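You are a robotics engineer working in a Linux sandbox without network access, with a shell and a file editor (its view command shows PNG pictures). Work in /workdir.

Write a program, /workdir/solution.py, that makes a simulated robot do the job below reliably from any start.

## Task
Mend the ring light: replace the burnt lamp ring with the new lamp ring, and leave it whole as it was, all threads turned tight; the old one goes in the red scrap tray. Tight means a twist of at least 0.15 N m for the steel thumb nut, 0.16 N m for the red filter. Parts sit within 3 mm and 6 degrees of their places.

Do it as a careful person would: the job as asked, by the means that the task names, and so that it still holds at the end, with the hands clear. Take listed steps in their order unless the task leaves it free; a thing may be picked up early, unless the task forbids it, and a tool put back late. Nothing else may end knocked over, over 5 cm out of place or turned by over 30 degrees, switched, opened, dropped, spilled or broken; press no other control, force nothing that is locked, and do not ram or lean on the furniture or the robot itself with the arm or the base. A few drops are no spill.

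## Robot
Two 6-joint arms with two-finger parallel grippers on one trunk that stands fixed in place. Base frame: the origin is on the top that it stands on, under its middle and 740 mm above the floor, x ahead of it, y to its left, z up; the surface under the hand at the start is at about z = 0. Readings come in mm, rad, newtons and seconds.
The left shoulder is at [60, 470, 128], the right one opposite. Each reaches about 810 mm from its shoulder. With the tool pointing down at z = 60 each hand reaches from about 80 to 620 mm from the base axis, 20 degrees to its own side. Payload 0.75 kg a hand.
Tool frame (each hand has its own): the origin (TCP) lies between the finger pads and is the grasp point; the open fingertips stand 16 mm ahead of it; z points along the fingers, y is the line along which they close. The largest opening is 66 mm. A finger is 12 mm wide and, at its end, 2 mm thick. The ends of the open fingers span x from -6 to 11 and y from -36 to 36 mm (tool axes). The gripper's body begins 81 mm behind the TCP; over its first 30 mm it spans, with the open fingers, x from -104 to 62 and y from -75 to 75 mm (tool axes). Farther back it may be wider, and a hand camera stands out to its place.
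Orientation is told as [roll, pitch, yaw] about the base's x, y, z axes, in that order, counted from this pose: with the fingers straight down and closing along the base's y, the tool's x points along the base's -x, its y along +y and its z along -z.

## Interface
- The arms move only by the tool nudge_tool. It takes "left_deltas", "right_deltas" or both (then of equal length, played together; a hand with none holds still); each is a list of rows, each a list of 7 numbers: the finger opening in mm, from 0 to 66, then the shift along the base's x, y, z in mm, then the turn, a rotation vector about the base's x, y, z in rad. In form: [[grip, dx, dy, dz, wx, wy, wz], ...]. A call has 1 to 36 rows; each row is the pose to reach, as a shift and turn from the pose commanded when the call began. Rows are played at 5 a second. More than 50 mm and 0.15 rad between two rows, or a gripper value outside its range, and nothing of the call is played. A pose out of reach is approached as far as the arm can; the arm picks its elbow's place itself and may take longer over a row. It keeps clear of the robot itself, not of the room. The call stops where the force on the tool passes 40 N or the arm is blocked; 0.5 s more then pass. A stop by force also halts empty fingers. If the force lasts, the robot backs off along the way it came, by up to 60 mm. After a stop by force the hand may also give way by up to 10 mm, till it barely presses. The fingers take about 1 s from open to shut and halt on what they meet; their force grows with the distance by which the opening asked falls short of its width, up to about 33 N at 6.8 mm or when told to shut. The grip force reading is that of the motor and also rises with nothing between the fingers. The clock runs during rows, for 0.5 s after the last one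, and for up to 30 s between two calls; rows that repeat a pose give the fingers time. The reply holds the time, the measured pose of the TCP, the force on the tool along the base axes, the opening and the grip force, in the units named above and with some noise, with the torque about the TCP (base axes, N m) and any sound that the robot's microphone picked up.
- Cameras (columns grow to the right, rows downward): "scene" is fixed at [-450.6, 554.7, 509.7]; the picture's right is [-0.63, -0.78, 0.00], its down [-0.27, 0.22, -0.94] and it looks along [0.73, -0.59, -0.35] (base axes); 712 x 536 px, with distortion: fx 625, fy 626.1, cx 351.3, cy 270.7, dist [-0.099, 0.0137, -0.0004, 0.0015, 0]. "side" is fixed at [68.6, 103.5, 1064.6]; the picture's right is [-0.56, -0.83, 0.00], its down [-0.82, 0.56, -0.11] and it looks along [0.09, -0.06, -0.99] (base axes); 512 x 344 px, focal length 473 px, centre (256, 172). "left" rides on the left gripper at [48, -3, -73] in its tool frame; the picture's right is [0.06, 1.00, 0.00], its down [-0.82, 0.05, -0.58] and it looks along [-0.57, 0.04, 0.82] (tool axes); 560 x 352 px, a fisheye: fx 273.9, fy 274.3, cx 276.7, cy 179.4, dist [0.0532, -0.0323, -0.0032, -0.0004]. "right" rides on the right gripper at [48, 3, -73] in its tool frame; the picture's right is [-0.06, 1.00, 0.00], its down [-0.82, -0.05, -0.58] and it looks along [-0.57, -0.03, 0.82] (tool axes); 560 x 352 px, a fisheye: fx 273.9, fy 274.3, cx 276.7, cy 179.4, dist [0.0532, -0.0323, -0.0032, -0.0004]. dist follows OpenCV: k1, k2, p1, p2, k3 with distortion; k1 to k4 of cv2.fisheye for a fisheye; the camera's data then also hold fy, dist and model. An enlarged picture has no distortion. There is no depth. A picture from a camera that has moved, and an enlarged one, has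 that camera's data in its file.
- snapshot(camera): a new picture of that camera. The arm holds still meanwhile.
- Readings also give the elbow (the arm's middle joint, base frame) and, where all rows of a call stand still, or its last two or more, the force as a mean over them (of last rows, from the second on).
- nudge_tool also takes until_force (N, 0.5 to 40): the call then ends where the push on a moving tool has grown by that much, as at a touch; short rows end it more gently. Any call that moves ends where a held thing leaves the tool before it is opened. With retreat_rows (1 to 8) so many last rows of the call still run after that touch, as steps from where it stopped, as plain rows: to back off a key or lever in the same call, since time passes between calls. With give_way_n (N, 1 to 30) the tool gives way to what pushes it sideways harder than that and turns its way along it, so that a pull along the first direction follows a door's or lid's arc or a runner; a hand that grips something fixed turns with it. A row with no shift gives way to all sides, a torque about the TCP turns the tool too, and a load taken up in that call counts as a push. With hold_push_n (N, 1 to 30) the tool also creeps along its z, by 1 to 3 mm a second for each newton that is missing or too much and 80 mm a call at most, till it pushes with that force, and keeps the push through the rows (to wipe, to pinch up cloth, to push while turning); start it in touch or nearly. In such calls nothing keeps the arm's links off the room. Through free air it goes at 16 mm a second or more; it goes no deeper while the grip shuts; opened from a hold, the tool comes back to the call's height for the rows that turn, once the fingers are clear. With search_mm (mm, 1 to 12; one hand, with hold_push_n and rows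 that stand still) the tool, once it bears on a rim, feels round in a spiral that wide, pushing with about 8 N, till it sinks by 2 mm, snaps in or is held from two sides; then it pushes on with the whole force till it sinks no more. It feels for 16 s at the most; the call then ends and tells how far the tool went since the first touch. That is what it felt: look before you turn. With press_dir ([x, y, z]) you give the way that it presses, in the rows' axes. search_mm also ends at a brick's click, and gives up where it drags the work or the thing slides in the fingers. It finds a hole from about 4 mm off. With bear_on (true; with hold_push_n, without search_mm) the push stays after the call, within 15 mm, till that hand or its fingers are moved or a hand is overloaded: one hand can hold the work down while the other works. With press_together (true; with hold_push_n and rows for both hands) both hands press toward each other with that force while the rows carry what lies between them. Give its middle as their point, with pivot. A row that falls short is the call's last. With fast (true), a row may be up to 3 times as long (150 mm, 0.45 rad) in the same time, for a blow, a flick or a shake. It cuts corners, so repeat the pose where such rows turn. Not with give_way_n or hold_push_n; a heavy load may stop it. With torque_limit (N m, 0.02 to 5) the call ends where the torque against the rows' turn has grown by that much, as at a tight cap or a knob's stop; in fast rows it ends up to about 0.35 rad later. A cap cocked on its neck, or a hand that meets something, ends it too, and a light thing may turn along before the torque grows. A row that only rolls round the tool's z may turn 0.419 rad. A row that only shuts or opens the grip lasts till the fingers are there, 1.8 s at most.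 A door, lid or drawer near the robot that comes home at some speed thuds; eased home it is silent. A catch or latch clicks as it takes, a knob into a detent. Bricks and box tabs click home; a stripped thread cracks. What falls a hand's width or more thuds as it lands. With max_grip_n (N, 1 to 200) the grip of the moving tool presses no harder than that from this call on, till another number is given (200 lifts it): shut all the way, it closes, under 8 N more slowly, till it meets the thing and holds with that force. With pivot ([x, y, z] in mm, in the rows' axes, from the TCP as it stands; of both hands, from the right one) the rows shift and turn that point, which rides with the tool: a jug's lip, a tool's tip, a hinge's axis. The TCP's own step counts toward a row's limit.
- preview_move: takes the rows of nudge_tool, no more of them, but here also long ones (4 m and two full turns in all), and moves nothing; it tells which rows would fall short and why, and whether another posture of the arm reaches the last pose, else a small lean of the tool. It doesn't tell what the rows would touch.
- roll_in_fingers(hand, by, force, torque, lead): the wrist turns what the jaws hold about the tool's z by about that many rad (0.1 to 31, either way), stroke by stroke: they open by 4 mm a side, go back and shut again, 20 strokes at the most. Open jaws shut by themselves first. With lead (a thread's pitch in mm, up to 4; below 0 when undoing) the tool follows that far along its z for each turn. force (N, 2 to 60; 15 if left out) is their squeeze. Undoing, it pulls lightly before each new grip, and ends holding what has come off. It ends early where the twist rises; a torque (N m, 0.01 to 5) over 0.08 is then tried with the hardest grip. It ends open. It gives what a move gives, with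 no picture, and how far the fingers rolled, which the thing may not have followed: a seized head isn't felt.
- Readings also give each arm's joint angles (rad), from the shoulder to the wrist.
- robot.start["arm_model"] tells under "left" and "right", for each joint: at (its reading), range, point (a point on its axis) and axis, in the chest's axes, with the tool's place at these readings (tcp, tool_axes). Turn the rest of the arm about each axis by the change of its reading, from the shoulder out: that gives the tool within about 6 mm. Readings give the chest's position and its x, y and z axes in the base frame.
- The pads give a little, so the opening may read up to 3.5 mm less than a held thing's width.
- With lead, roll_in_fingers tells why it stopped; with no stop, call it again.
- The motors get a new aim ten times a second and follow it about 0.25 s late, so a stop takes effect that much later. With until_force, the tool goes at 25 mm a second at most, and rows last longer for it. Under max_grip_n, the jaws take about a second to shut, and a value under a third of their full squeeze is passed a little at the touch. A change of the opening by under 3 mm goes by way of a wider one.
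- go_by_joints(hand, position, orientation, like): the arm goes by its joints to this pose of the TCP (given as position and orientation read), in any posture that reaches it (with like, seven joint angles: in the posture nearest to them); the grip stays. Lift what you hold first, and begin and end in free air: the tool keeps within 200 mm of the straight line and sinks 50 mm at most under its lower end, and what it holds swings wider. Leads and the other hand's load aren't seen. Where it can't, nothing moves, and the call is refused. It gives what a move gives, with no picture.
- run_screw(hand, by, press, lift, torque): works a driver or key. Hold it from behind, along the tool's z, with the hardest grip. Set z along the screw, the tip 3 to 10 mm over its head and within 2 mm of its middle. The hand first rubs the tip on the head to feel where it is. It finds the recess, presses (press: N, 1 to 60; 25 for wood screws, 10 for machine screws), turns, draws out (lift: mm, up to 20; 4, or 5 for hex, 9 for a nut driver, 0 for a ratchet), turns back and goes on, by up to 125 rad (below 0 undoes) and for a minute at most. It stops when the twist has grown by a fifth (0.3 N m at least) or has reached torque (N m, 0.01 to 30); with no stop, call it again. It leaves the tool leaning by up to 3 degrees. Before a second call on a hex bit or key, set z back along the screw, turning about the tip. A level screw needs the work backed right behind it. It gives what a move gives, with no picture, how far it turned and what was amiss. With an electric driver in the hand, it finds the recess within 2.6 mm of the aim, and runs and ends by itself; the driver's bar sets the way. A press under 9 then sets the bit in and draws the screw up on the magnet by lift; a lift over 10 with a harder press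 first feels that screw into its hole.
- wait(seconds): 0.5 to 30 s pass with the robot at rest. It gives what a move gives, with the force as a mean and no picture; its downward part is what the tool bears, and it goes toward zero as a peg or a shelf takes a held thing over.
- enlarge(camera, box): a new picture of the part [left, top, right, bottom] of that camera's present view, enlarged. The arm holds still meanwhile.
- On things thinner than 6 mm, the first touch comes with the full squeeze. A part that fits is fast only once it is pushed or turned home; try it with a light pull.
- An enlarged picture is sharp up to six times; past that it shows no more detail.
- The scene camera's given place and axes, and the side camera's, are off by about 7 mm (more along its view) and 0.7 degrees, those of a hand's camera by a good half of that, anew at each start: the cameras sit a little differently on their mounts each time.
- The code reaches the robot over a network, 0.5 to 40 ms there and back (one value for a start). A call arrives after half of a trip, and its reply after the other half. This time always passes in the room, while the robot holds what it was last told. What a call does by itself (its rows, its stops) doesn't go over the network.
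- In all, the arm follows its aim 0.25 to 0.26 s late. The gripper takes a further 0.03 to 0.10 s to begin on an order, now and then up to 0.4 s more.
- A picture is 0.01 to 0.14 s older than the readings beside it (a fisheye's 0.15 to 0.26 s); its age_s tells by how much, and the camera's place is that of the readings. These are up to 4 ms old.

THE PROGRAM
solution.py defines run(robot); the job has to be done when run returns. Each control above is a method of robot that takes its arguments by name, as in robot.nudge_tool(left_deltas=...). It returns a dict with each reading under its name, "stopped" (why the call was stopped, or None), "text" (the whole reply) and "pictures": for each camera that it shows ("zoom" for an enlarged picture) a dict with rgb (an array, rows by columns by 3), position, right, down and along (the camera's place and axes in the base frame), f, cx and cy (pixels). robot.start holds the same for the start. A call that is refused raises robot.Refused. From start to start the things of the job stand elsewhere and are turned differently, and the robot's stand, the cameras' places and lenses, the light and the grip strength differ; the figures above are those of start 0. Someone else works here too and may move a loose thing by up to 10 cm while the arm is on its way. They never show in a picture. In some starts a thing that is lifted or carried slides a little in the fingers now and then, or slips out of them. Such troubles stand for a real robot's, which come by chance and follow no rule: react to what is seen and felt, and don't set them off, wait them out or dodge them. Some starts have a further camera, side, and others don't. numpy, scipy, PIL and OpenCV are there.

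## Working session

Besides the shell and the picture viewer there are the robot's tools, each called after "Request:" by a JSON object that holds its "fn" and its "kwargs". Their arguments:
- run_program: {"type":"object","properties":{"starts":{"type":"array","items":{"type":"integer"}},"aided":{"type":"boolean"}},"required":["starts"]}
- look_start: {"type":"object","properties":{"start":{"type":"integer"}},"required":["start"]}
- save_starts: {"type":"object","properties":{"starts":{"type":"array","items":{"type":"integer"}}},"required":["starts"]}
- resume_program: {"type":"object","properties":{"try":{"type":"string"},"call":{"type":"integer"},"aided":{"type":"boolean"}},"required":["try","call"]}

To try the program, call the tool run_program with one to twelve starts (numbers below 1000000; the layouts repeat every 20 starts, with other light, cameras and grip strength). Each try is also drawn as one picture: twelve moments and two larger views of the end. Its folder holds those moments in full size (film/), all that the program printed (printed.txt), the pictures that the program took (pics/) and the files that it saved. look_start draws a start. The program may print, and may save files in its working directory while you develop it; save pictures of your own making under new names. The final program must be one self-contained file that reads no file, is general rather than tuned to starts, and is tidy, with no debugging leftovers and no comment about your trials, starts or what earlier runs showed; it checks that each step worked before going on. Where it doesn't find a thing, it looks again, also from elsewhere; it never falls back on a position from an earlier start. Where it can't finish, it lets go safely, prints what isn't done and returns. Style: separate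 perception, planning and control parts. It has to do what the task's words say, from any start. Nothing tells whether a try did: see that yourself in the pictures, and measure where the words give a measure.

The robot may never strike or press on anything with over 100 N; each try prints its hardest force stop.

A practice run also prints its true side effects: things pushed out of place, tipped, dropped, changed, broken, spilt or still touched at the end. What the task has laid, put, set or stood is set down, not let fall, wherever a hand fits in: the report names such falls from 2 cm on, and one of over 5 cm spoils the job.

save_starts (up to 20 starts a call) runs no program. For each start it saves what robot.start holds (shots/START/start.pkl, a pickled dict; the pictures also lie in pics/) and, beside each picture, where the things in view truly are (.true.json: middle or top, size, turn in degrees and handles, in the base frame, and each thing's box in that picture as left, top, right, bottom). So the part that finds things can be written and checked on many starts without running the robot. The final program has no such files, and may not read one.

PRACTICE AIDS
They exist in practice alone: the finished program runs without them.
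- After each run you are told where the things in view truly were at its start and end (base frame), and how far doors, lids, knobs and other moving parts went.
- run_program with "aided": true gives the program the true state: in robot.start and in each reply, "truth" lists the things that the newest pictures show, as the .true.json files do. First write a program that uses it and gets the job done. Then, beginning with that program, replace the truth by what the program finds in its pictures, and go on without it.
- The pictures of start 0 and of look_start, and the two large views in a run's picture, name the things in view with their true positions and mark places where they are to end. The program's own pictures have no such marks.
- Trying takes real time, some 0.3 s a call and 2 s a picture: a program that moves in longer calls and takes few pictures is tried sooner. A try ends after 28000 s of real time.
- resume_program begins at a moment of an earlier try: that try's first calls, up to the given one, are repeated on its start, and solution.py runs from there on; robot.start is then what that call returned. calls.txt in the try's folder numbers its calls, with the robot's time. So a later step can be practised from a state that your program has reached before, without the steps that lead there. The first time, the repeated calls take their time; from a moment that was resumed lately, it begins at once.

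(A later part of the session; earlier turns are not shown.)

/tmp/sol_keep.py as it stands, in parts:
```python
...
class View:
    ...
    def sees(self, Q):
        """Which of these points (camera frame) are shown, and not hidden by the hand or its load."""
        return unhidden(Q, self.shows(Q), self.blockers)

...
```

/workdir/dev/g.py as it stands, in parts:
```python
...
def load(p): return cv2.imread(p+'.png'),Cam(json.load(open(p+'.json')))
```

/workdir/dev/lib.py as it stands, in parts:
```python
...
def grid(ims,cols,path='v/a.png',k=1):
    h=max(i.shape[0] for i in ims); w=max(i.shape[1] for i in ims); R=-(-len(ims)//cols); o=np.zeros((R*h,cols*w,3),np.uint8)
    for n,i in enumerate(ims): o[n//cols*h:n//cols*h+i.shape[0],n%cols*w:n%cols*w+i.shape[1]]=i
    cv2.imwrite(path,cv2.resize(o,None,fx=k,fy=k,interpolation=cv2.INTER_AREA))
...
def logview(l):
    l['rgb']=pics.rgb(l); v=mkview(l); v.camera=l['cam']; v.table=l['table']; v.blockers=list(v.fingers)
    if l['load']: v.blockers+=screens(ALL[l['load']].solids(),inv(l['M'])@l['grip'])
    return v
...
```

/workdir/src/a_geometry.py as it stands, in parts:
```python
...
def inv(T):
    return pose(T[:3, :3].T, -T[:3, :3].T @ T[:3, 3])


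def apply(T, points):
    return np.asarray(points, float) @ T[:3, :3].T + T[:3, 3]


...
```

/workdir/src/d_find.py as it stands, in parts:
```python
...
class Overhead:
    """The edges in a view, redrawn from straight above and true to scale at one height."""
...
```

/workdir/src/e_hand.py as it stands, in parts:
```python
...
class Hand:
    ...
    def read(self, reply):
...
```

```bash
cd /workdir; sed -n 330,620p src/f_job.py; cat dev/dbg.py dev/lib.py dev/e9.py dev/ed.py
```

```text
            hand = next((h for h in self.hands if h.load and h.spare_reach(above) > 8), None)
            if hand is None:
                self.empty_hands(self.hands)
                hand = self.nearest(above)
                self.fetch(hand, part)
            before = tray.place
            grasp = plan_grasp(hand, self.bench.room(), part, before @ shift(0, 0, TRAY_FLOOR),
                               self.cross_yaw(hand), [hand.grip])
            if grasp is None:
                raise Trouble("there is no room for the hand in the tray")
            self.travel(hand, shift(0, 0, 75) @ grasp.tool, 4)
            found = self.find(hand.picture(close=False), tray)
            if found is None:
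                self.empty_hands(self.hands)
                self.search(tray)
                continue
            tray.place = found
            if apart(found, before) + 50 * abs(wrap(yaw_of(found) - yaw_of(before), math.pi)) < 7:
                self.lower_to(hand, standing(found[:3, 3] + UP * TRAY_FLOOR, yaw_of(grasp.place)))
        raise Trouble(f"the {part.name} could not be set into the tray")

    def empty_hands(self, users=None):
        for hand in self.hands:
            if hand.load:
                self.park(hand, users or [hand])

    # ---- the light

    def round_part(self, part, yaw, spinning=False):
        """The tool's pose round a part on the light, with the fingertips well above the next part."""
        lift = max(part.lift, 2.0) if part.threaded else part.lift + 1.4
        return self.on_seat(part, yaw, lift) @ inv(part.grasp(spinning))

    def surround(self, hand, part, yaw, spinning=False):
        """Centres the open fingers round a part that sits on the light."""
        goal = self.round_part(part, yaw, spinning)
        if np.linalg.norm(hand.miss(goal)[0][:2]) < 8:
            hand.settle(goal, 0.9, pace=5, tries=6)
        way = hand.miss(goal)[0]
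        if np.linalg.norm(way) > 5 or way[2] > (4 if part.threaded else 2):
            raise Trouble(f"the fingers do not get round the {part.name}")

    def approach(self, hand, part, yaw):
        """Brings the open fingers down round a part that sits on the light."""
        goal = self.round_part(part, yaw)
        self.travel(hand, shift(0, 0, max(part.height + 12, 160 - goal[2, 3])) @ goal, 2)
        hand.jaws(part.width + GAP)
        self.sight_light(hand)
        hand.settle(shift(0, 0, part.height - part.hold + 3) @ goal, 0.9, pace=12, tries=3)
        self.sight_light(hand)
        self.surround(hand, part, yaw)

    def off_pads(self, hand, part):
        """How far the axis of a part on the light lies from the middle of the finger pads."""
        return apart(hand.tool @ part.grasp(), self.bench.seat(part))

    def spin(self, hand, part, angle, **pushes):
        """Grips a threaded part and turns it clockwise. Returns the twist that is felt at the end."""
        part.lift = np.clip(part.lift - LEAD * angle, 0, part.thread)
        hand.roll(angle, 0, **pushes)
        if not hand.holds(part) or self.off_pads(hand, part) > 8:
            raise Trouble(f"the fingers are off the {part.name}")
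        return hand.twist_felt()

    def wind_back(self, hand, part, angle):
        """Opens the fingers and turns them round a threaded part, clear of the clamp and the barrel."""
        hand.jaws(part.width + GAP)
        if apart(hand.tool, self.bench.seat(part)) > 3:
            self.surround(hand, part, yaw_of(hand.tool), spinning=True)
        hand.roll(angle, hand.opening, push=min(0, hand.position[2] - TIP - BARREL_TOP - 1))

    def unscrew(self, hand, part):
        """Loosens a part and turns it off its thread. Near the thread's end it goes by short steps."""
        first, sweep = self.stroke(hand, part)
        self.approach(hand, part, first - sweep)
        loose = False
        for _ in range(18):
            turned, stroke = 0.0, sweep if loose else 0.7
            while turned < stroke - 0.25:
                angle = min(max((part.thread - part.lift) / LEAD + 0.6, 0.8), stroke - turned)
                height, turned = hand.position[2], turned + angle
                loose = self.spin(hand, part, -angle, last_push=-5) > -self.SNUG or loose
                if hand.pulls_free(height):
                    hand.load, hand.grip = part, part.grasp(spinning=True)
                    return
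            self.wind_back(hand, part, turned)
            self.surround(hand, part, first - sweep, spinning=loose)
        raise Trouble(f"the {part.name} does not come off")

    def take_off(self, part):
        """Takes the topmost part off the light, and keeps it in the hand."""
        hand = self.hand_at_light(part)
        if part.threaded:
            self.unscrew(hand, part)
        else:
            self.approach(hand, part, self.cross_yaw(hand))
            self.grip(hand, part, part.grasp())
        self.bench.mounted.remove(part)
        part.lift = part.thread
        clear = STUD_TOP + 8 - (hand.tool @ hand.grip)[2, 3]
        hand.move(shift(0, 0, clear) @ hand.tool, pace=6, learn=False)
        self.sight_light(hand)
        return hand

    def lead_in(self, hand, part, yaw):
        """Leads the held part over the barrel or the studs, by a few millimetres.

        If it bears on their ends again and again, it is tried a little to each side.
        """
        def goal(above, aside=(0, 0)):
            return shift(*aside, 0) @ self.on_seat(part, yaw, part.entry + above) @ inv(hand.grip)

        self.travel(hand, goal(11), 2)
        for aside in ((0, 0), (0, 0), *circle((0, 0), 1.3, 4)[0]):
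            self.sight_light(hand)
            for _ in range(4):
                hand.settle(goal(3.5, aside), 0.6, pace=6, tries=4)
                self.sight_light(hand)
                if np.linalg.norm(hand.miss(goal(3.5, aside))[0][:2]) < 0.9:
                    break
            hand.move(goal(-8, aside), pace=2.5, learn=False)
            self.sight_light(hand)
            held = hand.tool @ hand.grip
            if held[2, 3] < part.seat[2] + part.entry - 3.5 and tilt_of(held) < 0.12:
                return
            hand.rise(hand.position[2] + 16)
            if not hand.holds_well():
                break
        raise Trouble(f"the {part.name} does not go on")

    def set_on(self, hand, part, yaw):
        """Lowers the held part onto its seat, or onto the start of its thread, and lets go."""
        self.lead_in(hand, part, yaw)
        if not part.threaded and not hand.touch_down(self.on_seat(part, yaw, 0) @ inv(hand.grip)):
            raise Trouble(f"the {part.name} sticks")
        self.let_go(hand, part.width + GAP)
        part.lift = part.thread
        self.bench.mounted.append(part)

    def screw_down(self, hand, part):
        """Runs a part down its thread and tightens it. Near the seat it goes by short steps.

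        False if it finds no seat, or gets tight too soon.
        """
        first, sweep = self.stroke(hand, part)
        for _ in range(int((part.lift / LEAD + 12) / sweep) + 3):
            self.surround(hand, part, first, spinning=True)
            turned, snug = 0.0, False
            while turned < sweep - 0.25 and not snug:
                angle = min(max((part.lift - 0.25) / LEAD, 0.3), sweep - turned)
                twist = self.spin(hand, part, angle, push=1.5, last_push=1.5 * (part.lift > 1))
                turned, snug = turned + angle, twist > (self.SNUG if part.lift < 0.25 else self.TIGHT)
            self.wind_back(hand, part, -turned)
            if snug and self.tighten(hand, part, first):
                return part.lift < 0.5
        return False

    def tighten(self, hand, part, yaw):
        """Turns a part on in short bouts, as hard as the fingers can. False if it runs freely."""
        firm = 0
        for bout in range(6):
            self.surround(hand, part, yaw - 0.17 * bout)
            twists = []
            while len(twists) < 2 or len(twists) < 6 and self.off_pads(hand, part) < 4:
                twists.append(self.spin(hand, part, 0.1))
            hand.jaws(part.width + GAP)
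            twist = np.mean(sorted(twists)[-2:])
            firm += twist > self.TIGHT
            if firm == 2 or twist < 0.1:
                break
        return firm == 2

    # ---- the steps of the job

    def dismantle(self, part):
        if part in self.bench.mounted:
            self.take_off(part)
        self.empty_hands()

    def discard(self, part):
        if part in self.bench.mounted:
            self.take_off(part)
        self.scrap(part)

    def put_on(self, part):
        hand = self.hand_at_light(part)
        yaw = self.stroke(hand, part)[0] if part.threaded else self.cross_yaw(hand)
        if part in self.bench.mounted:
            self.approach(hand, part, yaw)
        else:
            self.fetch(hand, part)
            self.set_on(hand, part, yaw)
        fast = not part.threaded or self.screw_down(hand, part)
        hand.rise(hand.position[2] + 22)
        lift = self.sight_part(hand, part, [part.lift])
        if lift is None:
            part.lost_at = hand.position
            raise Trouble(f"the {part.name} is not seen on the light")
        part.lift = lift
        if not fast or lift > (1 + part.thread / 3 if part.threaded else 3.5):
            self.take_off(part)
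            raise Trouble(f"the {part.name} did not go home")
        part.lift = 0.0

    # ---- the whole job

    def clear_hands(self):
        """Lifts the hands straight up, with what they still hold."""
        for hand in self.hands:
            if hand.load and not hand.holds(hand.load):
                hand.load.lost_at, hand.load = hand.position, None
            if not hand.load and hand.opening == 0:
                hand.jaws(hand.width + GAP)
            if hand.position[2] < TRAVEL - 15:
                hand.rise(min(TRAVEL, hand.ceiling(hand.tool)))

    def locate(self, part):
        """Looks for a part that was lost sight of: on top of the light, and then on the table."""
        bench, hand = self.bench, self.hand_at_light(part)
        bench.mounted = [other for other in bench.mounted if other is not part]
        above = at_height(pointing_down(bench.seat(part)[:3, 3], self.cross_yaw(hand)), TRAVEL)
        self.travel(hand, hand.drawn_in(above), 4)
        hand.jaws(WIDEST)
        lift = self.sight_part(hand, part, np.arange(0, part.entry + 3, 3.0))
        if lift is None:
            self.search(part)
            return
        bench.mounted.append(part)
        if not part.threaded:
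            part.lift = lift if lift > 3 else 0.0

    def attempt(self, step, *parts):
        """Does a step, and takes it up again from what is found if something goes amiss."""
        for tries in range(6):
            try:
                if tries:
                    self.clear_hands()
                    for part in parts:
                        if part.place is None and all(hand.load is not part for hand in self.hands):
                            self.locate(part)
                return step(*parts)
            except Trouble as trouble:
                print(f"Amiss: {trouble}.")
        raise Trouble("this step failed again and again")

    def withdraw(self):
        """Sets down what is still held, and takes both hands away."""
        self.clear_hands()
        self.empty_hands()
        for hand in self.hands:
            self.rest(hand)

    def steps(self):
        burnt, *kept = self.bench.parts
        return ([("find the light, the new ring and the tray", self.survey)]
                + [(f"take off the {part.name}", self.dismantle, part) for part in reversed(kept)]
                + [(f"put the {burnt.name} in the tray", self.discard, burnt)]
                + [(f"put on the {part.name}", self.put_on, part) for part in (self.bench.new_ring, *kept)])

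    def mend(self):
        """Does the steps in their order, and returns those that are not done."""
        steps = self.steps()
        with suppress(Trouble):
            while steps:
                self.attempt(*steps[0][1:])
                steps.pop(0)
        with suppress(Trouble):
            self.attempt(self.withdraw)
        return [step[0] for step in steps]


def run(robot):
    left = Job(robot).mend()
    print(f"Not done: {'; '.join(left)}." if left else "The ring light is mended.")


# ---------------- debugging hooks (development only)
import os, pickle, traceback, functools, time
np.set_printoptions(precision=1,suppress=True,linewidth=190)
TXT=open('log.txt','w'); LAST={'t':0}; LOG=[]; DEPTH=[0]; CALLS=[0]
def say(*a): print('%4d %4.0f'%(CALLS[0],LAST['t']),' '*DEPTH[0],*a,file=TXT,flush=True)
def truth(name): return [(t.get('centre'),t['yaw'],t.get('tilt')) for t in LAST.get('truth',[]) if t['name']==name]
def tname(p): return 'steel thumb nut' if p.kind=='nut' else {'new lamp ring':'lamp ring'}.get(p.name,p.name)
class Spy:
    def __init__(s,r): s.r=r; s.start=r.start; s.Refused=r.Refused; LAST.update(r.start)
    def __getattr__(s,n):
        def f(**k):
            r=getattr(s.r,n)(**k); CALLS[0]+=1; LAST.update(r)
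            if r.get('stopped'): say('STOPPED',r['stopped'][:90],r['left_contact_force'],r['right_contact_force'],r['left_position'],r['right_position'])
            for l in r['text'].split('\n'):
                if l and not l.startswith(('t:','left_','right_','chest','stopped','stops so far')) and n not in('enlarge','snapshot') and 'joints allow' not in l: say('TEXT',l[:260])
            return r
        return f
def brief(a):
    if isinstance(a,Grasp): return brief(a.tool)+'/lean %.2f'%tilt_of(a.grip)
    if isinstance(a,set): a=list(a)
    if isinstance(a,Thing): return a.name
    if isinstance(a,Hand): return a.side
    if isinstance(a,np.ndarray) and a.shape==(4,4): return '%s/%.0f'%(a[:3,3],np.degrees(yaw_of(a)))
    if isinstance(a,Fit): return 'fit%.2f'%a.score
    if isinstance(a,(list,tuple)): return '['+' '.join(map(brief,a))+']'
    if isinstance(a,View): return 'view'
    if isinstance(a,float): return '%.2f'%a
    return str(a)
def trace(cls,name,after=None,head=True):
    f=getattr(cls,name)
    def g(self,*a,**k):
        if head: say('>',name,*map(brief,a)); DEPTH[0]+=1
        try: r=f(self,*a,**k)
        except Trouble as e:
            if head: DEPTH[0]-=1
            if not getattr(e,'told',0): say('!',name,e); e.told=1
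            raise
        if head: DEPTH[0]-=1
        if after: after(self,r,*a,**k)
        return r
    setattr(cls,name,g)
def state(h): return '%s yaw %.0f w %.1f F %s tw %.2f'%(h.position,np.degrees(yaw_of(h.tool)),h.width,h.force,h.twist_felt())
for n in 'survey seek_light calibrate search pick_up fetch park scrap approach unscrew take_off set_on screw_down put_on clear_hands locate verify inspect find_on_light turn_over clear_away'.split():
    if hasattr(Job,n): trace(Job,n)
def _pic(h,v,close=True,about=None):
    v.n=CALLS[0]; LOG.append(dict(n=v.n,side=h.side,f=v.focal,c=v.centre,model=v.model,dist=v.dist,cam=v.camera,M=h.calibration.mount,width=h.width,table=v.table,load=h.load and h.load.name,grip=h.grip,truth=LAST.get('truth'),light=JOB[0].bench.light,mounted=[p.name for p in JOB[0].bench.mounted]))
    LAST['cam']=v.camera; LAST['view']=v
trace(Hand,'picture',_pic,False)
_add=Calibration.add_sighting
def _a(c,q,fit,place):
    g=gap(inv(c.tool(q)@c.mount)@place,fit.T,c.PIVOT); _add(c,q,fit,place); LOG[-1]['T']=fit.T; say('sight %.2f'%fit.score,g*[57,57,57,1,1,1])
Calibration.add_sighting=_a
trace(Job,'check_grip',lambda j,r,h,v:say('grip',gap(h.load.grasp(),h.grip,(0,0,h.load.hold))*[57,57,57,1,1,1],'w',h.width,'at',(h.tool@h.grip)[:3,3],truth(tname(h.load)) or ''),False)
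trace(Job,'find',lambda j,r,v,t:say('find',t.name,brief(r),truth(tname(t)) or ''),False)
trace(Job,'travel',lambda j,r,h,g,*a:say('travel',h.side,brief(g),h.miss(g)[0],'lean %.2f'%tilt_of(g) if tilt_of(g)>.1 else ''),False)
trace(Job,'lower_to',lambda j,r,h,g:say('lower_to',brief(g),r),False)
trace(Hand,'settle',lambda h,r,g,w=.6,**k:w<1.3 and say('settle',w,r,h.miss(g)[0]),False)
TW=[]; DRV=[]
_play=Hand.play
def _p(h,steps):
    m0=h.motors.copy(); sag=h.sag-2*h.LOADING*(h.arm.lever(steps[-1][0])-200); _play(h,steps); DRV.append((CALLS[0],h.side,m0,np.array([s[0] for s in steps[-3:]]),len(steps),sag,h.motors.copy(),bool(h.load),h.force.copy()))
Hand.play=_p
def padx(h):
    b=JOB[0].bench; p=min(b.parts[5:],key=lambda p:apart(h.tool,b.seat(p))); return (inv(h.tool)@b.seat(p))[0,3]
def onl(p): return [(t[0][2],t[1],t[2]) for t in truth(tname(p)) if t[0][2]>60 and (p.kind!='nut' or (t[0][1]>min(u[0][1] for u in truth('lamp clamp') or [t]))==(p.seat[1]>0))] or ''
_fol=find_on_light
def find_on_light(v,p,*a):
    r=_fol(v,p,*a); say('lift',p.name,brief(r),onl(p),' '.join(TW)); TW.clear(); LOG[-1]['part']=(p.name,p.lift,r); return r
trace(Job,'tighten',lambda j,r,h,p,y:(say('tighten',r,' '.join(TW),onl(p)),TW.clear()),False)
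trace(Hand,'roll',lambda h,r,a,o,**k:o==0 and (TW.append('%.2f/%.0f'%(h.twist_felt(),padx(h))) if 0<a<.31 else say('roll %.2f'%a,state(h))),False)
trace(Job,'wind_back',lambda j,r,h,p,a:(say('back %.1f'%apart(h.tool,j.bench.seat(p)),'count %.2f'%p.lift,' '.join(TW)),TW.clear()),False)
trace(Hand,'jaws',lambda h,r,o:TW and TW.append('open/%.0f'%padx(h)),False)
trace(Hand,'touch_down',lambda h,r,g:say('touch',r,'%.1f'%-h.miss(g)[0][2],h.force),False)
trace(Hand,'pulls_free',lambda h,r,z:(r or h.force[2]>-11) and say('pull',r,'%.1f'%(h.position[2]-z),h.force),False)
trace(Hand,'move',lambda h,r,*g,**k:k.get('learn',1) or say('push',h.miss(g[-1])[0],state(h)),False)
class _P(pickle.Pickler):
    def persistent_id(s,o):
        if isinstance(o,Spy): return 'robot'
        if isinstance(o,type) and o.__module__==__name__: return o.__name__
def checkpoint(j):
    _P(open('ck_%d.pkl'%CALLS[0],'wb')).dump(j)
def restore(path,robot):
    class U(pickle.Unpickler):
        def persistent_load(s,n): return robot if n=='robot' else globals()[n]
    j=U(open(path,'rb')).load(); JOB[0]=j; CALLS[0]=int(path.split('_')[-1][:-4]); return j
def _ck(name):
    f=getattr(Job,name)
    def g(s,*a): checkpoint(s); return f(s,*a)
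    setattr(Job,name,g)
for n in('dismantle','discard','put_on','locate'):
    if hasattr(Job,n): _ck(n)
JOB=[None]; _init=Job.__init__
def _i(s,r): JOB[0]=s; _init(s,r)
Job.__init__=_i
_run=run
def debug(main,robot):
    t=time.process_time()
    try: main(Spy(robot))
    except Exception as e: say(repr(e) if isinstance(e,Trouble) else traceback.format_exc()[-1500:]); print('CRASH',repr(e))
    finally:
        say('cpu',time.process_time()-t); pickle.dump(LOG,open('log.pkl','wb')); pickle.dump(DRV,open('drv.pkl','wb'))
        try:
            H=JOB[0].bench.room().heights; cv2.imwrite('map.png',cv2.resize(np.uint8(np.clip((H>0)*60+H*1.3,0,255))[::-1,::-1],None,fx=2,fy=2))
        except Exception as e: say(e)
import pickle,sys,os
os.chdir('/workdir')
for f in sorted(os.listdir('src')):
    if f.endswith('.py'): exec(open('src/'+f).read())
np.set_printoptions(precision=2,suppress=True,linewidth=170)
def mkview(l):
    v=View(dict(rgb=l['rgb'],f=l['f'][0],fy=l['f'][1],cx=l['c'][0],cy=l['c'][1],right=[1,0,0],down=[0,1,0],along=[0,0,1],position=[0,0,0],model=l.get('model'),dist=l.get('dist')))
    v.fingers=[p@l['M'] for p in finger_hulls(l['width'])]; return v
def draw(view,solids,T,blockers=(),im=None,col=(0,255,0),k=1):
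    if im is None: im=cv2.resize(view.rgb[...,::-1],None,fx=k,fy=k)
    P=visible_edges(view,solids,T,blockers,1.5)[0]
    for u in view.project(apply(T,P)): cv2.circle(im,tuple(np.round((u+.5)*k-.5).astype(int)),0 if k==1 else 1,col,-1)
    return im
def grid(ims,cols,path='v/a.png',k=1):
    h=max(i.shape[0] for i in ims); w=max(i.shape[1] for i in ims); R=-(-len(ims)//cols); o=np.zeros((R*h,cols*w,3),np.uint8)
    for n,i in enumerate(ims): o[n//cols*h:n//cols*h+i.shape[0],n%cols*w:n%cols*w+i.shape[1]]=i
    cv2.imwrite(path,cv2.resize(o,None,fx=k,fy=k,interpolation=cv2.INTER_AREA))
sys.path.insert(0,'/workdir/dev'); import pics
def logview(l):
    l['rgb']=pics.rgb(l); v=mkview(l); v.camera=l['cam']; v.table=l['table']; v.blockers=list(v.fingers)
    if l['load']: v.blockers+=screens(ALL[l['load']].solids(),inv(l['M'])@l['grip'])
    return v
ALL={p.name:p for p in list_parts()}; ALL['new lamp ring']=replace(ALL['burnt lamp ring'],name='new lamp ring',colour='green')
def restore(path):
    class U(pickle.Unpickler):
        def persistent_load(s,n): return None if n=='robot' else globals()[n]
    return U(open(path,'rb')).load()
def lastck(run):
    import glob; return restore(max(glob.glob(f'runs/{run}/ck_*.pkl'),key=lambda f:int(f.split('_')[-1][:-4])))
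def mapim(room): H=room.heights; return cv2.resize(np.uint8(np.clip((H>0)*60+H*1.3,0,255))[::-1,::-1],None,fx=2,fy=2)[...,None].repeat(3,2)
def main(robot):
    j=Job(robot); b=j.bench; j.survey(); nut=b.parts[5]; j.dismantle(nut); checkpoint(j)
    hand=j.hand_at_light(nut); real=Job.find
    def find(s,view,thing):
        t0=thing.tilt; thing.tilt=min(NUT_RESTS,key=lambda t:abs(t-thing.tilt))
        if not thing.tilt:
            r=real(s,view,thing); thing.tilt=t0*(t0<1e-5); return r
        fit=search_edges(view,thing.solids(),inv(view.camera)@thing.place,np.r_[.012,.012,.01 if thing.round else .15,4,4,1.5],view.blockers,(0,0,10),10,1.0)
        T=view.camera@fit.T; say('tipped find %.2f'%thing.tilt,brief(T),brief(fit),[t for t in truth('steel thumb nut') if t[0][2]<30])
        return standing((*T[:2,3],0),yaw_of(T))
    Job.find=find
    def shoot():
        p=nut.place[:3,3]; note=(nut.place.copy(),nut.tilt)
        for T in sighting_poses(hand,p,[250]*3)[1:]+survey_poses(hand)[:3]:
            with suppress(Trouble): j.travel(hand,T,15); j.overlook(hand,[]); LOG[-1]['nut']=note
        for T in sighting_poses(hand,p,[175]*3):
            with suppress(Trouble): j.travel(hand,T,15); hand.picture(about=p+UP*10); LOG[-1]['nut']=note
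    old,gr=Thing.tip_up,Thing.grasps
    def step(to,back):
        t0=nut.tilt
        if to is not None:
            nut.tilt=nut.tilt or 1e-6
            Thing.grasps=lambda s: gr(s)[-1:] if t0 else gr(s)[:1]
            def tip_up(s,grip):
                held=grip@tipped(s.tilt)@standing((0,0,0),math.pi*(t0<.1)); s.tilt=to; return held@inv(tipped(to))
            Thing.tip_up=tip_up
        for _ in range(3):
            if j.pick_up(hand,nut): break
        Thing.tip_up=old; Thing.grasps=(lambda s:gr(s)[-1:]) if back else gr
        j.park(hand,{hand}); Thing.grasps=gr
        say('STATE',nut.tilt,[t for t in truth('steel thumb nut') if t[0][2]<30]); shoot()
    for a in ((1.37,1),(2.94,0),(None,0),(None,0),(.8,0),(None,0)): step(*a)
def run(robot): debug(main,robot)
def sub(f,a,b):
    s=open(f).read(); assert s.count(a)==1,(f,a,s.count(a)); open(f,'w').write(s.replace(a,b))
def between(f,a,b,new):
    s=open(f).read(); i=s.index(a); j=s.index(b,i) if b else len(s); open(f,'w').write(s[:i]+new+s[j:])
H='src/e_hand.py'; J='src/f_job.py'; P='src/dd_plan.py'; B='src/bb_parts.py'; F='src/d_find.py'; V='src/c_vision.py'; D='dev/dbg.py'; G='src/a_geometry.py'; S='src/b_shapes.py'
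```

```bash
cd /workdir; cat dev/t46.py dev/pics.py; grep -h "STATE" runs/027_*/log.txt runs/028_*/log.txt | cut -c1-200; grep -n -B12 -A3 "not in the fingers" runs/028_start116/log.txt | cut -c1-220
```

```text
exec(open('/workdir/dev/lib.py').read())
ims=[]
for run in sys.argv[1:]:
    for l in pics.load(run):
        if 'nut' not in l or l['model']: continue
        place,tilt=l['nut']; v=logview(l); nut=replace(ALL['right thumb nut'],tilt=tilt)
        Q=apply(inv(l['cam'])@place,[[0,0,10]]); s=l['f'][0]/Q[0,2]; u=v.project(Q)[0]; r=int(24*s)
        if l['cam'][2,3]>200 and len(ims)%4: continue
        im=cv2.getRectSubPix(v.rgb[...,::-1].copy(),(2*r,2*r),tuple(map(float,u))); im=cv2.resize(im,(220,220),interpolation=cv2.INTER_AREA); cv2.putText(im,'%d t%.1f'%(l['n'],tilt),(2,14),0,.5,(0,255,255)); ims.append(im)
grid(ims,6)
import pickle,sys,os,glob,cv2,numpy as np
def load(run):
    run=glob.glob('/workdir/runs/%s*'%run)[0] if not os.path.isdir(run) else run
    L=pickle.load(open(run+'/log.pkl','rb')); F=sorted((f for f in glob.glob(run+'/pics/*.png') if not os.path.basename(f).startswith('000')),key=lambda f:int(os.path.basename(f).split('_')[0]))
    for l,f in zip(L,F[len(F)-len(L):] if len(F)>=len(L) else F): l['file']=f
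    return L
def rgb(l): return cv2.imread(l['file'])[...,::-1]
if __name__=='__main__':
    L=load(sys.argv[1]); ns=[int(a) for a in sys.argv[3:]]; k=float(sys.argv[2])
    ims=[]
    for l in L:
        if l['n'] in ns:
            im=cv2.resize(cv2.imread(l['file']),None,fx=k,fy=k,interpolation=cv2.INTER_AREA); cv2.putText(im,str(l['n']),(3,14),0,.5,(0,255,255),1); ims.append(im)
    cols=min(len(ims),max(1,int(1400/ims[0].shape[1]))); h=max(i.shape[0] for i in ims); w=max(i.shape[1] for i in ims); R=-(-len(ims)//cols); o=np.zeros((R*h,cols*w,3),np.uint8)
    for n,i in enumerate(ims): o[n//cols*h:n//cols*h+i.shape[0],n%cols*w:n%cols*w+i.shape[1]]=i
    cv2.imwrite('/workdir/v/a.png',o)
 115  244  STATE 1.5707963267948966 [([84.0, 166.0, 12.0], 135.0, 90)]
 166  344  STATE 0.0 [([83.0, 167.0, 8.0], 64.0, 0)]
 215  442  STATE 0.93 [([79.0, 167.0, 11.0], 118.0, 45)]
 264  534  STATE 0.0 [([80.0, 172.0, 8.0], -15.0, 0)]
 313  631  STATE 1.5707963267948966 [([82.0, 168.0, 12.0], -46.0, 90)]
 124  246  STATE 1.5707963267948966 [([290.0, -126.0, 12.0], -89.0, 90)]
 118  242  STATE 1.5707963267948966 [([300.0, 236.0, 12.0], 90.0, 90)]
 156  313  STATE 3.141592653589793 [([128.0, 169.0, 8.0], -110.0, 180)]
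 194  381  STATE 1.5707963267948966 [([286.0, 238.0, 12.0], 89.0, 90)]
 241  466  STATE 0.0 [([328.0, 226.0, 8.0], 15.0, 0)]
 281  532  STATE 0.7853981633974483 [([127.0, 170.0, 11.0], 85.0, 45)]
 120  239  STATE 1.5707963267948966 [([251.0, 137.0, 12.0], -45.0, 90)]
 157  303  STATE 3.141592653589793 [([268.0, 160.0, 8.0], -45.0, 180)]
 195  368  STATE 1.5707963267948966 [([252.0, 142.0, 12.0], -44.0, 90)]
 135  258  STATE 1.5707963267948966 [([370.0, 245.0, 12.0], -90.0, 90)]
 179  334  STATE 3.141592653589793 []
 228  418  STATE 1.5707963267948966 [([368.0, 242.0, 12.0], 89.0, 90)]
 277  494  STATE 0.0 [([290.0, 223.0, 8.0], -77.0, 0)]
 330  573  STATE 0.7853981633974483 [([288.0, 216.0, 11.0], -43.0, 44)]
 375  642  STATE 0.0 [([289.0, 224.0, 8.0], -179.0, 0)]
 119  237  STATE 1.5707963267948966 [([200.0, 174.0, 12.0], -44.0, 90)]
 157  302  STATE 3.141592653589793 [([219.0, 184.0, 8.0], -16.0, 180)]
 195  366  STATE 1.5707963267948966 [([202.0, 177.0, 12.0], -44.0, 90)]
 232  429  STATE 0.0 [([219.0, 188.0, 8.0], -43.0, 0)]
196- 247  456  travel left [168.7 184.  175. ]/-14 [-0.2  1.5 -0.3] 
197- 248  456  > pick_up left left thumb nut
198- 249  465   travel left [205.  168.8  62. ]/-149 [-0.7 -2.4 -0.3] lean 0.60
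199- 251  466   find left thumb nut [208.4 172.3   0. ]/2 [([219.0, 188.0, 8.0], -43.0, 0), ([260.0, -13.0, 125.0], -90.0, 0)]
200- 253  469   travel left [200.9 167.8  40.8]/-149 [ 0.4 -0.1  1.1] lean 0.60
201- 254  469   find left thumb nut [207.2 172.5   0. ]/2 [([219.0, 188.0, 8.0], -43.0, 0), ([260.0, -13.0, 125.0], -90.0, 0)]
202- 255  471   settle 1.2 True [-0.3  0.3  0.2]
203- 257  473   push [ 0.7  1.5 -0.2] [199.3 166.   52.5] yaw -149 w 22.3 F [ 0.6 -1.7  0.6] tw -0.03
204- 258  473   grip [ -0.  -17.9 178.2   0.    2.1  -4.4] w 22.3 at [214.5 175.1  36.3] [([218.0, 187.0, 43.0], -43.0, 0), ([260.0, -13.0, 125.0], -90.0, 0)]
205- 258  473  > park left [left]
206- 259  479   travel left [211.1 122.2 170. ]/-89 [ 1.2 -1.8  0.7] lean 0.20
207- 261  482   travel left [210.  169.2  62. ]/-89 [ 0.4  2.7 -0. ] lean 0.20
208: 262  482   ! check_grip the left thumb nut is not in the fingers
209: 262  482  Trouble('the left thumb nut is not in the fingers')
210- 262  482  cpu 57.178798378
```

```bash
cd /workdir; tail -8 runs/028_start116/calls.txt | cut -c1-250; python3 dev/t46.py 028_start111 028_start116 028_start104
```

```text
255 470.8 s nudge_tool
256 471.7 s nudge_tool
257 473.2 s nudge_tool
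258 473.2 s enlarge
259 479.1 s nudge_tool
260 479.1 s snapshot
261 481.9 s nudge_tool
262 481.9 s enlarge
```

View /workdir/v/a.png

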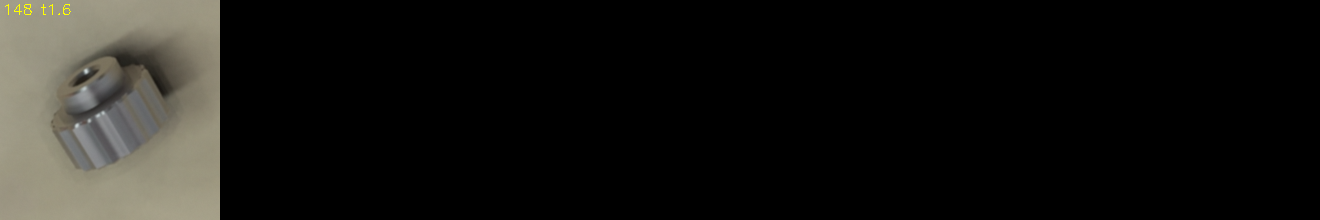

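```bash
cd /workdir; cat > dev/t47.py <<'E'
exec(open('/workdir/dev/lib.py').read())
ims=[]
for run in sys.argv[1:]:
    for l in pics.load(run):
        if 'nut' not in l or l['model']: continue
        place,tilt=l['nut']; v=logview(l)
        im=cv2.resize(v.rgb[...,::-1],(150,150),interpolation=cv2.INTER_AREA); cv2.putText(im,'%s %d t%.1f'%(run[9:],l['n'],tilt),(2,14),0,.4,(0,255,255)); ims.append(im)
print(v.rgb.shape,l['f'])
grid(ims,9)
E
python3 dev/t47.py 027_start3 027_start10 028_start104 028_start107 028_start111 028_start116; python3 - <<'E'
import sys; sys.path.insert(0,'/workdir/dev'); import pics
L=pics.load('028_start116'); print([(l['n'],l['width']) for l in L[-4:]])
E
```

```text
(560, 560, 3) [429.6 429.6]
[(254, 37.3), (258, 22.3), (260, 22.3), (262, 0.5)]
```

View /workdir/v/a.png

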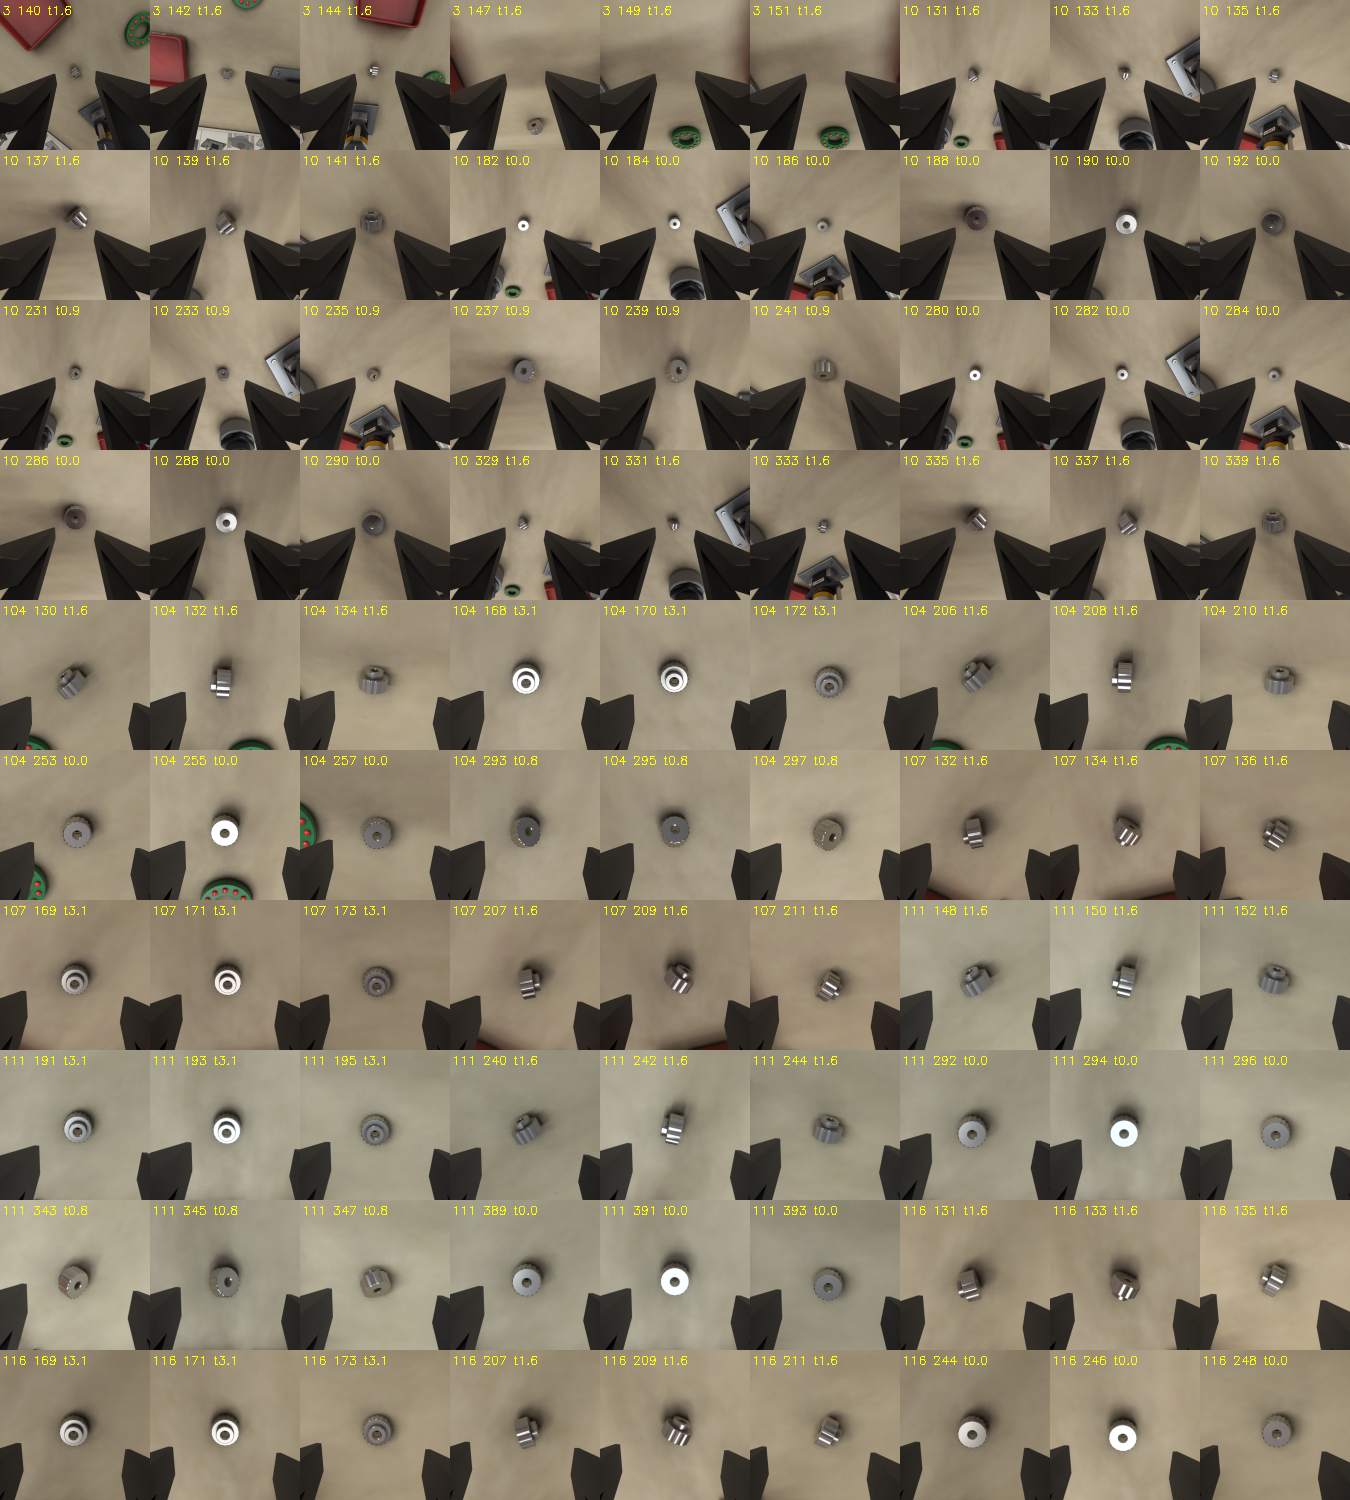

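```bash
cd /workdir; cat > dev/t48.py <<'E'
exec(open('/workdir/dev/lib.py').read())
import time
def propose_lumps(view, radius, count=8):
    """Places of small things of any shape: many edges within a radius, and few around it."""
    overhead = Overhead(view, radius)
    r = np.hypot(*np.mgrid[-2*radius:2*radius+.01:overhead.cell, -2*radius:2*radius+.01:overhead.cell])
    inner, outer = r < 1.15 * radius, (r > 1.45 * radius) & (r < 2 * radius)
    score = cv2.filter2D(np.linalg.norm(overhead.edges, axis=2), -1, inner / inner.sum() - outer / outer.sum())
    return overhead,score
ims=[]
for run in sys.argv[1:]:
    for l in pics.load(run):
        if 'nut' not in l: continue
        place,tilt=l['nut']; v=logview(l)
        Q=apply(inv(l['cam'])@place,[[0,0,10]])
        if not v.sees(Q)[0]: continue
        o,s=propose_lumps(v,11.5)
        peaks=np.argwhere((s>0.05)&(s==ndimage.maximum_filter(s,int(20/o.cell))))
        peaks=sorted(map(tuple,peaks),key=lambda p:-s[p])[:12]
        P=np.array([o.corner+np.array(p)*o.cell for p in peaks]); 
        if not len(P): print(run,l['n'],'none'); continue
        d=np.linalg.norm(P-place[:2,3],axis=1); k=d.argmin()
        print(run[4:],l['n'],'wide' if l['model'] else 'zoom','t%.1f'%tilt,'h%.0f'%l['cam'][2,3],'rank',k,'d %.1f'%d[k],'s %.2f'%s[peaks[k]],np.array([s[p] for p in peaks[:4]]))
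E
python3 dev/t48.py 028_start104 028_start111 028_start116 > /tmp/o.txt; grep zoom /tmp/o.txt | head -24; grep wide /tmp/o.txt | head -70
```

```text
start104 130 zoom t1.6 h249 rank 1 d 3.1 s 0.45 [0.47 0.45]
start104 132 zoom t1.6 h248 rank 1 d 8.2 s 0.46 [0.48 0.46]
start104 134 zoom t1.6 h247 rank 0 d 2.0 s 0.45 [0.45]
start104 168 zoom t3.1 h247 rank 0 d 8.6 s 0.54 [0.54]
start104 170 zoom t3.1 h246 rank 0 d 9.1 s 0.54 [0.54]
start104 172 zoom t3.1 h247 rank 0 d 6.8 s 0.53 [0.53]
start104 206 zoom t1.6 h245 rank 1 d 9.3 s 0.41 [0.44 0.41]
start104 208 zoom t1.6 h249 rank 1 d 14.0 s 0.45 [0.56 0.45 0.07]
start104 210 zoom t1.6 h248 rank 0 d 7.0 s 0.45 [0.45]
start104 253 zoom t0.0 h248 rank 2 d 12.5 s 0.09 [0.55 0.45 0.09]
start104 255 zoom t0.0 h248 rank 0 d 14.1 s 0.50 [0.5  0.49 0.38]
start104 257 zoom t0.0 h247 rank 1 d 14.5 s 0.33 [0.53 0.33]
start104 293 zoom t0.8 h246 rank 1 d 12.6 s 0.11 [0.43 0.11]
start104 295 zoom t0.8 h248 rank 1 d 11.5 s 0.12 [0.42 0.12]
start104 297 zoom t0.8 h248 rank 0 d 12.0 s 0.36 [0.36]
start111 148 zoom t1.6 h240 rank 0 d 2.7 s 0.44 [0.44]
start111 150 zoom t1.6 h241 rank 0 d 9.4 s 0.45 [0.45]
start111 152 zoom t1.6 h242 rank 0 d 2.0 s 0.48 [0.48]
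start111 191 zoom t3.1 h245 rank 0 d 9.0 s 0.58 [0.58]
start111 193 zoom t3.1 h247 rank 0 d 9.9 s 0.56 [0.56 0.08 0.06]
start111 195 zoom t3.1 h246 rank 0 d 3.4 s 0.53 [0.53]
start111 240 zoom t1.6 h247 rank 0 d 6.6 s 0.47 [0.47]
start111 242 zoom t1.6 h245 rank 0 d 13.5 s 0.48 [0.48 0.06]
start111 244 zoom t1.6 h246 rank 0 d 4.6 s 0.46 [0.46]
start104 120 wide t1.6 h323 rank 4 d 12.5 s 0.36 [0.41 0.4  0.39 0.38]
start104 122 wide t1.6 h322 rank 1 d 67.8 s 0.43 [0.51 0.43 0.43 0.42]
start104 124 wide t1.6 h362 rank 3 d 136.4 s 0.43 [0.56 0.5  0.44 0.43]
start104 126 wide t1.6 h392 rank 11 d 215.5 s 0.37 [0.47 0.46 0.45 0.44]
start104 128 wide t1.6 h394 rank 7 d 75.8 s 0.38 [0.47 0.42 0.41 0.4 ]
start104 158 wide t3.1 h323 rank 7 d 16.6 s 0.38 [0.51 0.45 0.43 0.41]
start104 160 wide t3.1 h323 rank 11 d 12.0 s 0.36 [0.47 0.41 0.4  0.4 ]
start104 166 wide t3.1 h391 rank 6 d 94.0 s 0.38 [0.44 0.41 0.39 0.39]
start104 196 wide t1.6 h321 rank 4 d 17.4 s 0.35 [0.48 0.38 0.38 0.37]
start104 198 wide t1.6 h321 rank 1 d 69.8 s 0.49 [0.55 0.49 0.45 0.41]
start104 200 wide t1.6 h364 rank 7 d 148.5 s 0.39 [0.6  0.46 0.45 0.45]
start104 202 wide t1.6 h393 rank 8 d 97.8 s 0.38 [0.48 0.44 0.42 0.41]
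start104 204 wide t1.6 h393 rank 1 d 66.2 s 0.42 [0.45 0.42 0.42 0.42]
start104 243 wide t0.0 h323 rank 3 d 1.0 s 0.39 [0.41 0.39 0.39 0.39]
start104 245 wide t0.0 h322 rank 9 d 13.3 s 0.35 [0.57 0.47 0.41 0.4 ]
start104 247 wide t0.0 h362 rank 5 d 146.4 s 0.41 [0.57 0.46 0.45 0.45]
start104 249 wide t0.0 h394 rank 0 d 243.9 s 0.51 [0.51 0.46 0.43 0.43]
start104 251 wide t0.0 h391 rank 0 d 49.5 s 0.47 [0.47 0.43 0.43 0.42]
start104 283 wide t0.8 h320 rank 10 d 195.0 s 0.35 [0.43 0.39 0.39 0.38]
start104 285 wide t0.8 h323 rank 8 d 94.0 s 0.37 [0.48 0.47 0.45 0.42]
start104 291 wide t0.8 h393 rank 4 d 98.3 s 0.41 [0.47 0.45 0.43 0.42]
start111 138 wide t1.6 h314 rank 5 d 14.7 s 0.40 [0.57 0.57 0.56 0.43]
start111 140 wide t1.6 h313 rank 9 d 4.7 s 0.35 [0.73 0.67 0.53 0.48]
start111 142 wide t1.6 h354 rank 2 d 154.5 s 0.39 [0.6  0.42 0.39 0.37]
start111 144 wide t1.6 h385 rank 2 d 163.5 s 0.51 [0.7  0.63 0.51 0.51]
start111 146 wide t1.6 h385 rank 0 d 218.3 s 0.50 [0.5  0.44 0.44 0.39]
start111 181 wide t3.1 h323 rank 3 d 2.1 s 0.46 [0.7  0.67 0.57 0.46]
start111 183 wide t3.1 h321 rank 7 d 12.1 s 0.36 [0.47 0.42 0.4  0.4 ]
start111 185 wide t3.1 h363 rank 5 d 116.6 s 0.36 [0.61 0.48 0.41 0.38]
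start111 187 wide t3.1 h395 rank 8 d 14.4 s 0.40 [0.69 0.62 0.52 0.49]
start111 189 wide t3.1 h394 rank 0 d 132.6 s 0.49 [0.49 0.46 0.41 0.4 ]
start111 230 wide t1.6 h324 rank 9 d 18.0 s 0.43 [0.65 0.64 0.58 0.56]
start111 232 wide t1.6 h326 rank 10 d 190.8 s 0.36 [0.7  0.7  0.52 0.49]
start111 234 wide t1.6 h364 rank 4 d 156.0 s 0.37 [0.43 0.42 0.41 0.38]
start111 236 wide t1.6 h397 rank 4 d 166.8 s 0.49 [0.69 0.61 0.52 0.52]
start111 238 wide t1.6 h392 rank 0 d 218.4 s 0.50 [0.5  0.47 0.46 0.42]
start111 279 wide t0.0 h319 rank 4 d 3.9 s 0.45 [0.7  0.69 0.52 0.46]
start111 281 wide t0.0 h320 rank 3 d 12.0 s 0.41 [0.44 0.41 0.41 0.41]
start111 283 wide t0.0 h366 rank 8 d 122.4 s 0.36 [0.56 0.43 0.39 0.37]
start111 285 wide t0.0 h394 rank 4 d 104.0 s 0.50 [0.71 0.63 0.53 0.53]
start111 290 wide t0.0 h388 rank 0 d 142.8 s 0.52 [0.52 0.47 0.43 0.42]
start111 332 wide t0.8 h316 rank 8 d 15.9 s 0.41 [0.71 0.66 0.53 0.44]
start111 334 wide t0.8 h318 rank 10 d 6.7 s 0.30 [0.45 0.45 0.43 0.42]
start111 336 wide t0.8 h362 rank 10 d 9.3 s 0.35 [0.56 0.43 0.43 0.42]
start111 338 wide t0.8 h391 rank 4 d 102.4 s 0.48 [0.7  0.62 0.52 0.5 ]
start111 341 wide t0.8 h387 rank 4 d 12.5 s 0.42 [0.5  0.47 0.46 0.42]
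start111 377 wide t0.0 h319 rank 2 d 2.5 s 0.51 [0.7  0.67 0.51 0.46]
start111 379 wide t0.0 h319 rank 6 d 11.1 s 0.38 [0.51 0.49 0.44 0.43]
start111 382 wide t0.0 h362 rank 6 d 112.1 s 0.38 [0.55 0.46 0.43 0.42]
start111 384 wide t0.0 h391 rank 4 d 103.9 s 0.49 [0.68 0.62 0.58 0.49]
start111 387 wide t0.0 h388 rank 0 d 140.4 s 0.51 [0.51 0.47 0.46 0.41]
start116 121 wide t1.6 h320 rank 9 d 126.2 s 0.42 [0.66 0.5  0.49 0.48]
start116 123 wide t1.6 h320 rank 9 d 238.6 s 0.44 [0.68 0.64 0.52 0.49]
start116 125 wide t1.6 h360 rank 10 d 8.7 s 0.40 [0.57 0.57 0.54 0.52]
start116 129 wide t1.6 h391 rank 10 d 86.4 s 0.39 [0.5  0.49 0.45 0.43]
start116 159 wide t3.1 h319 rank 10 d 3.3 s 0.41 [0.57 0.56 0.47 0.47]
start116 161 wide t3.1 h320 rank 7 d 10.9 s 0.41 [0.7  0.65 0.6  0.48]
start116 163 wide t3.1 h360 rank 4 d 201.8 s 0.52 [0.58 0.56 0.54 0.53]
start116 167 wide t3.1 h389 rank 3 d 95.0 s 0.44 [0.53 0.53 0.49 0.44]
start116 197 wide t1.6 h321 rank 8 d 125.2 s 0.44 [0.7  0.51 0.49 0.49]
start116 199 wide t1.6 h320 rank 11 d 12.3 s 0.39 [0.71 0.67 0.54 0.52]
start116 201 wide t1.6 h359 rank 8 d 13.3 s 0.43 [0.57 0.56 0.51 0.51]
start116 205 wide t1.6 h391 rank 7 d 15.0 s 0.40 [0.49 0.49 0.46 0.45]
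start116 234 wide t0.0 h321 rank 6 d 6.4 s 0.45 [0.56 0.52 0.48 0.46]
start116 236 wide t0.0 h320 rank 5 d 12.5 s 0.43 [0.72 0.65 0.61 0.52]
start116 238 wide t0.0 h360 rank 0 d 204.6 s 0.57 [0.57 0.56 0.55 0.53]
start116 242 wide t0.0 h390 rank 8 d 95.5 s 0.40 [0.51 0.5  0.46 0.45]
```

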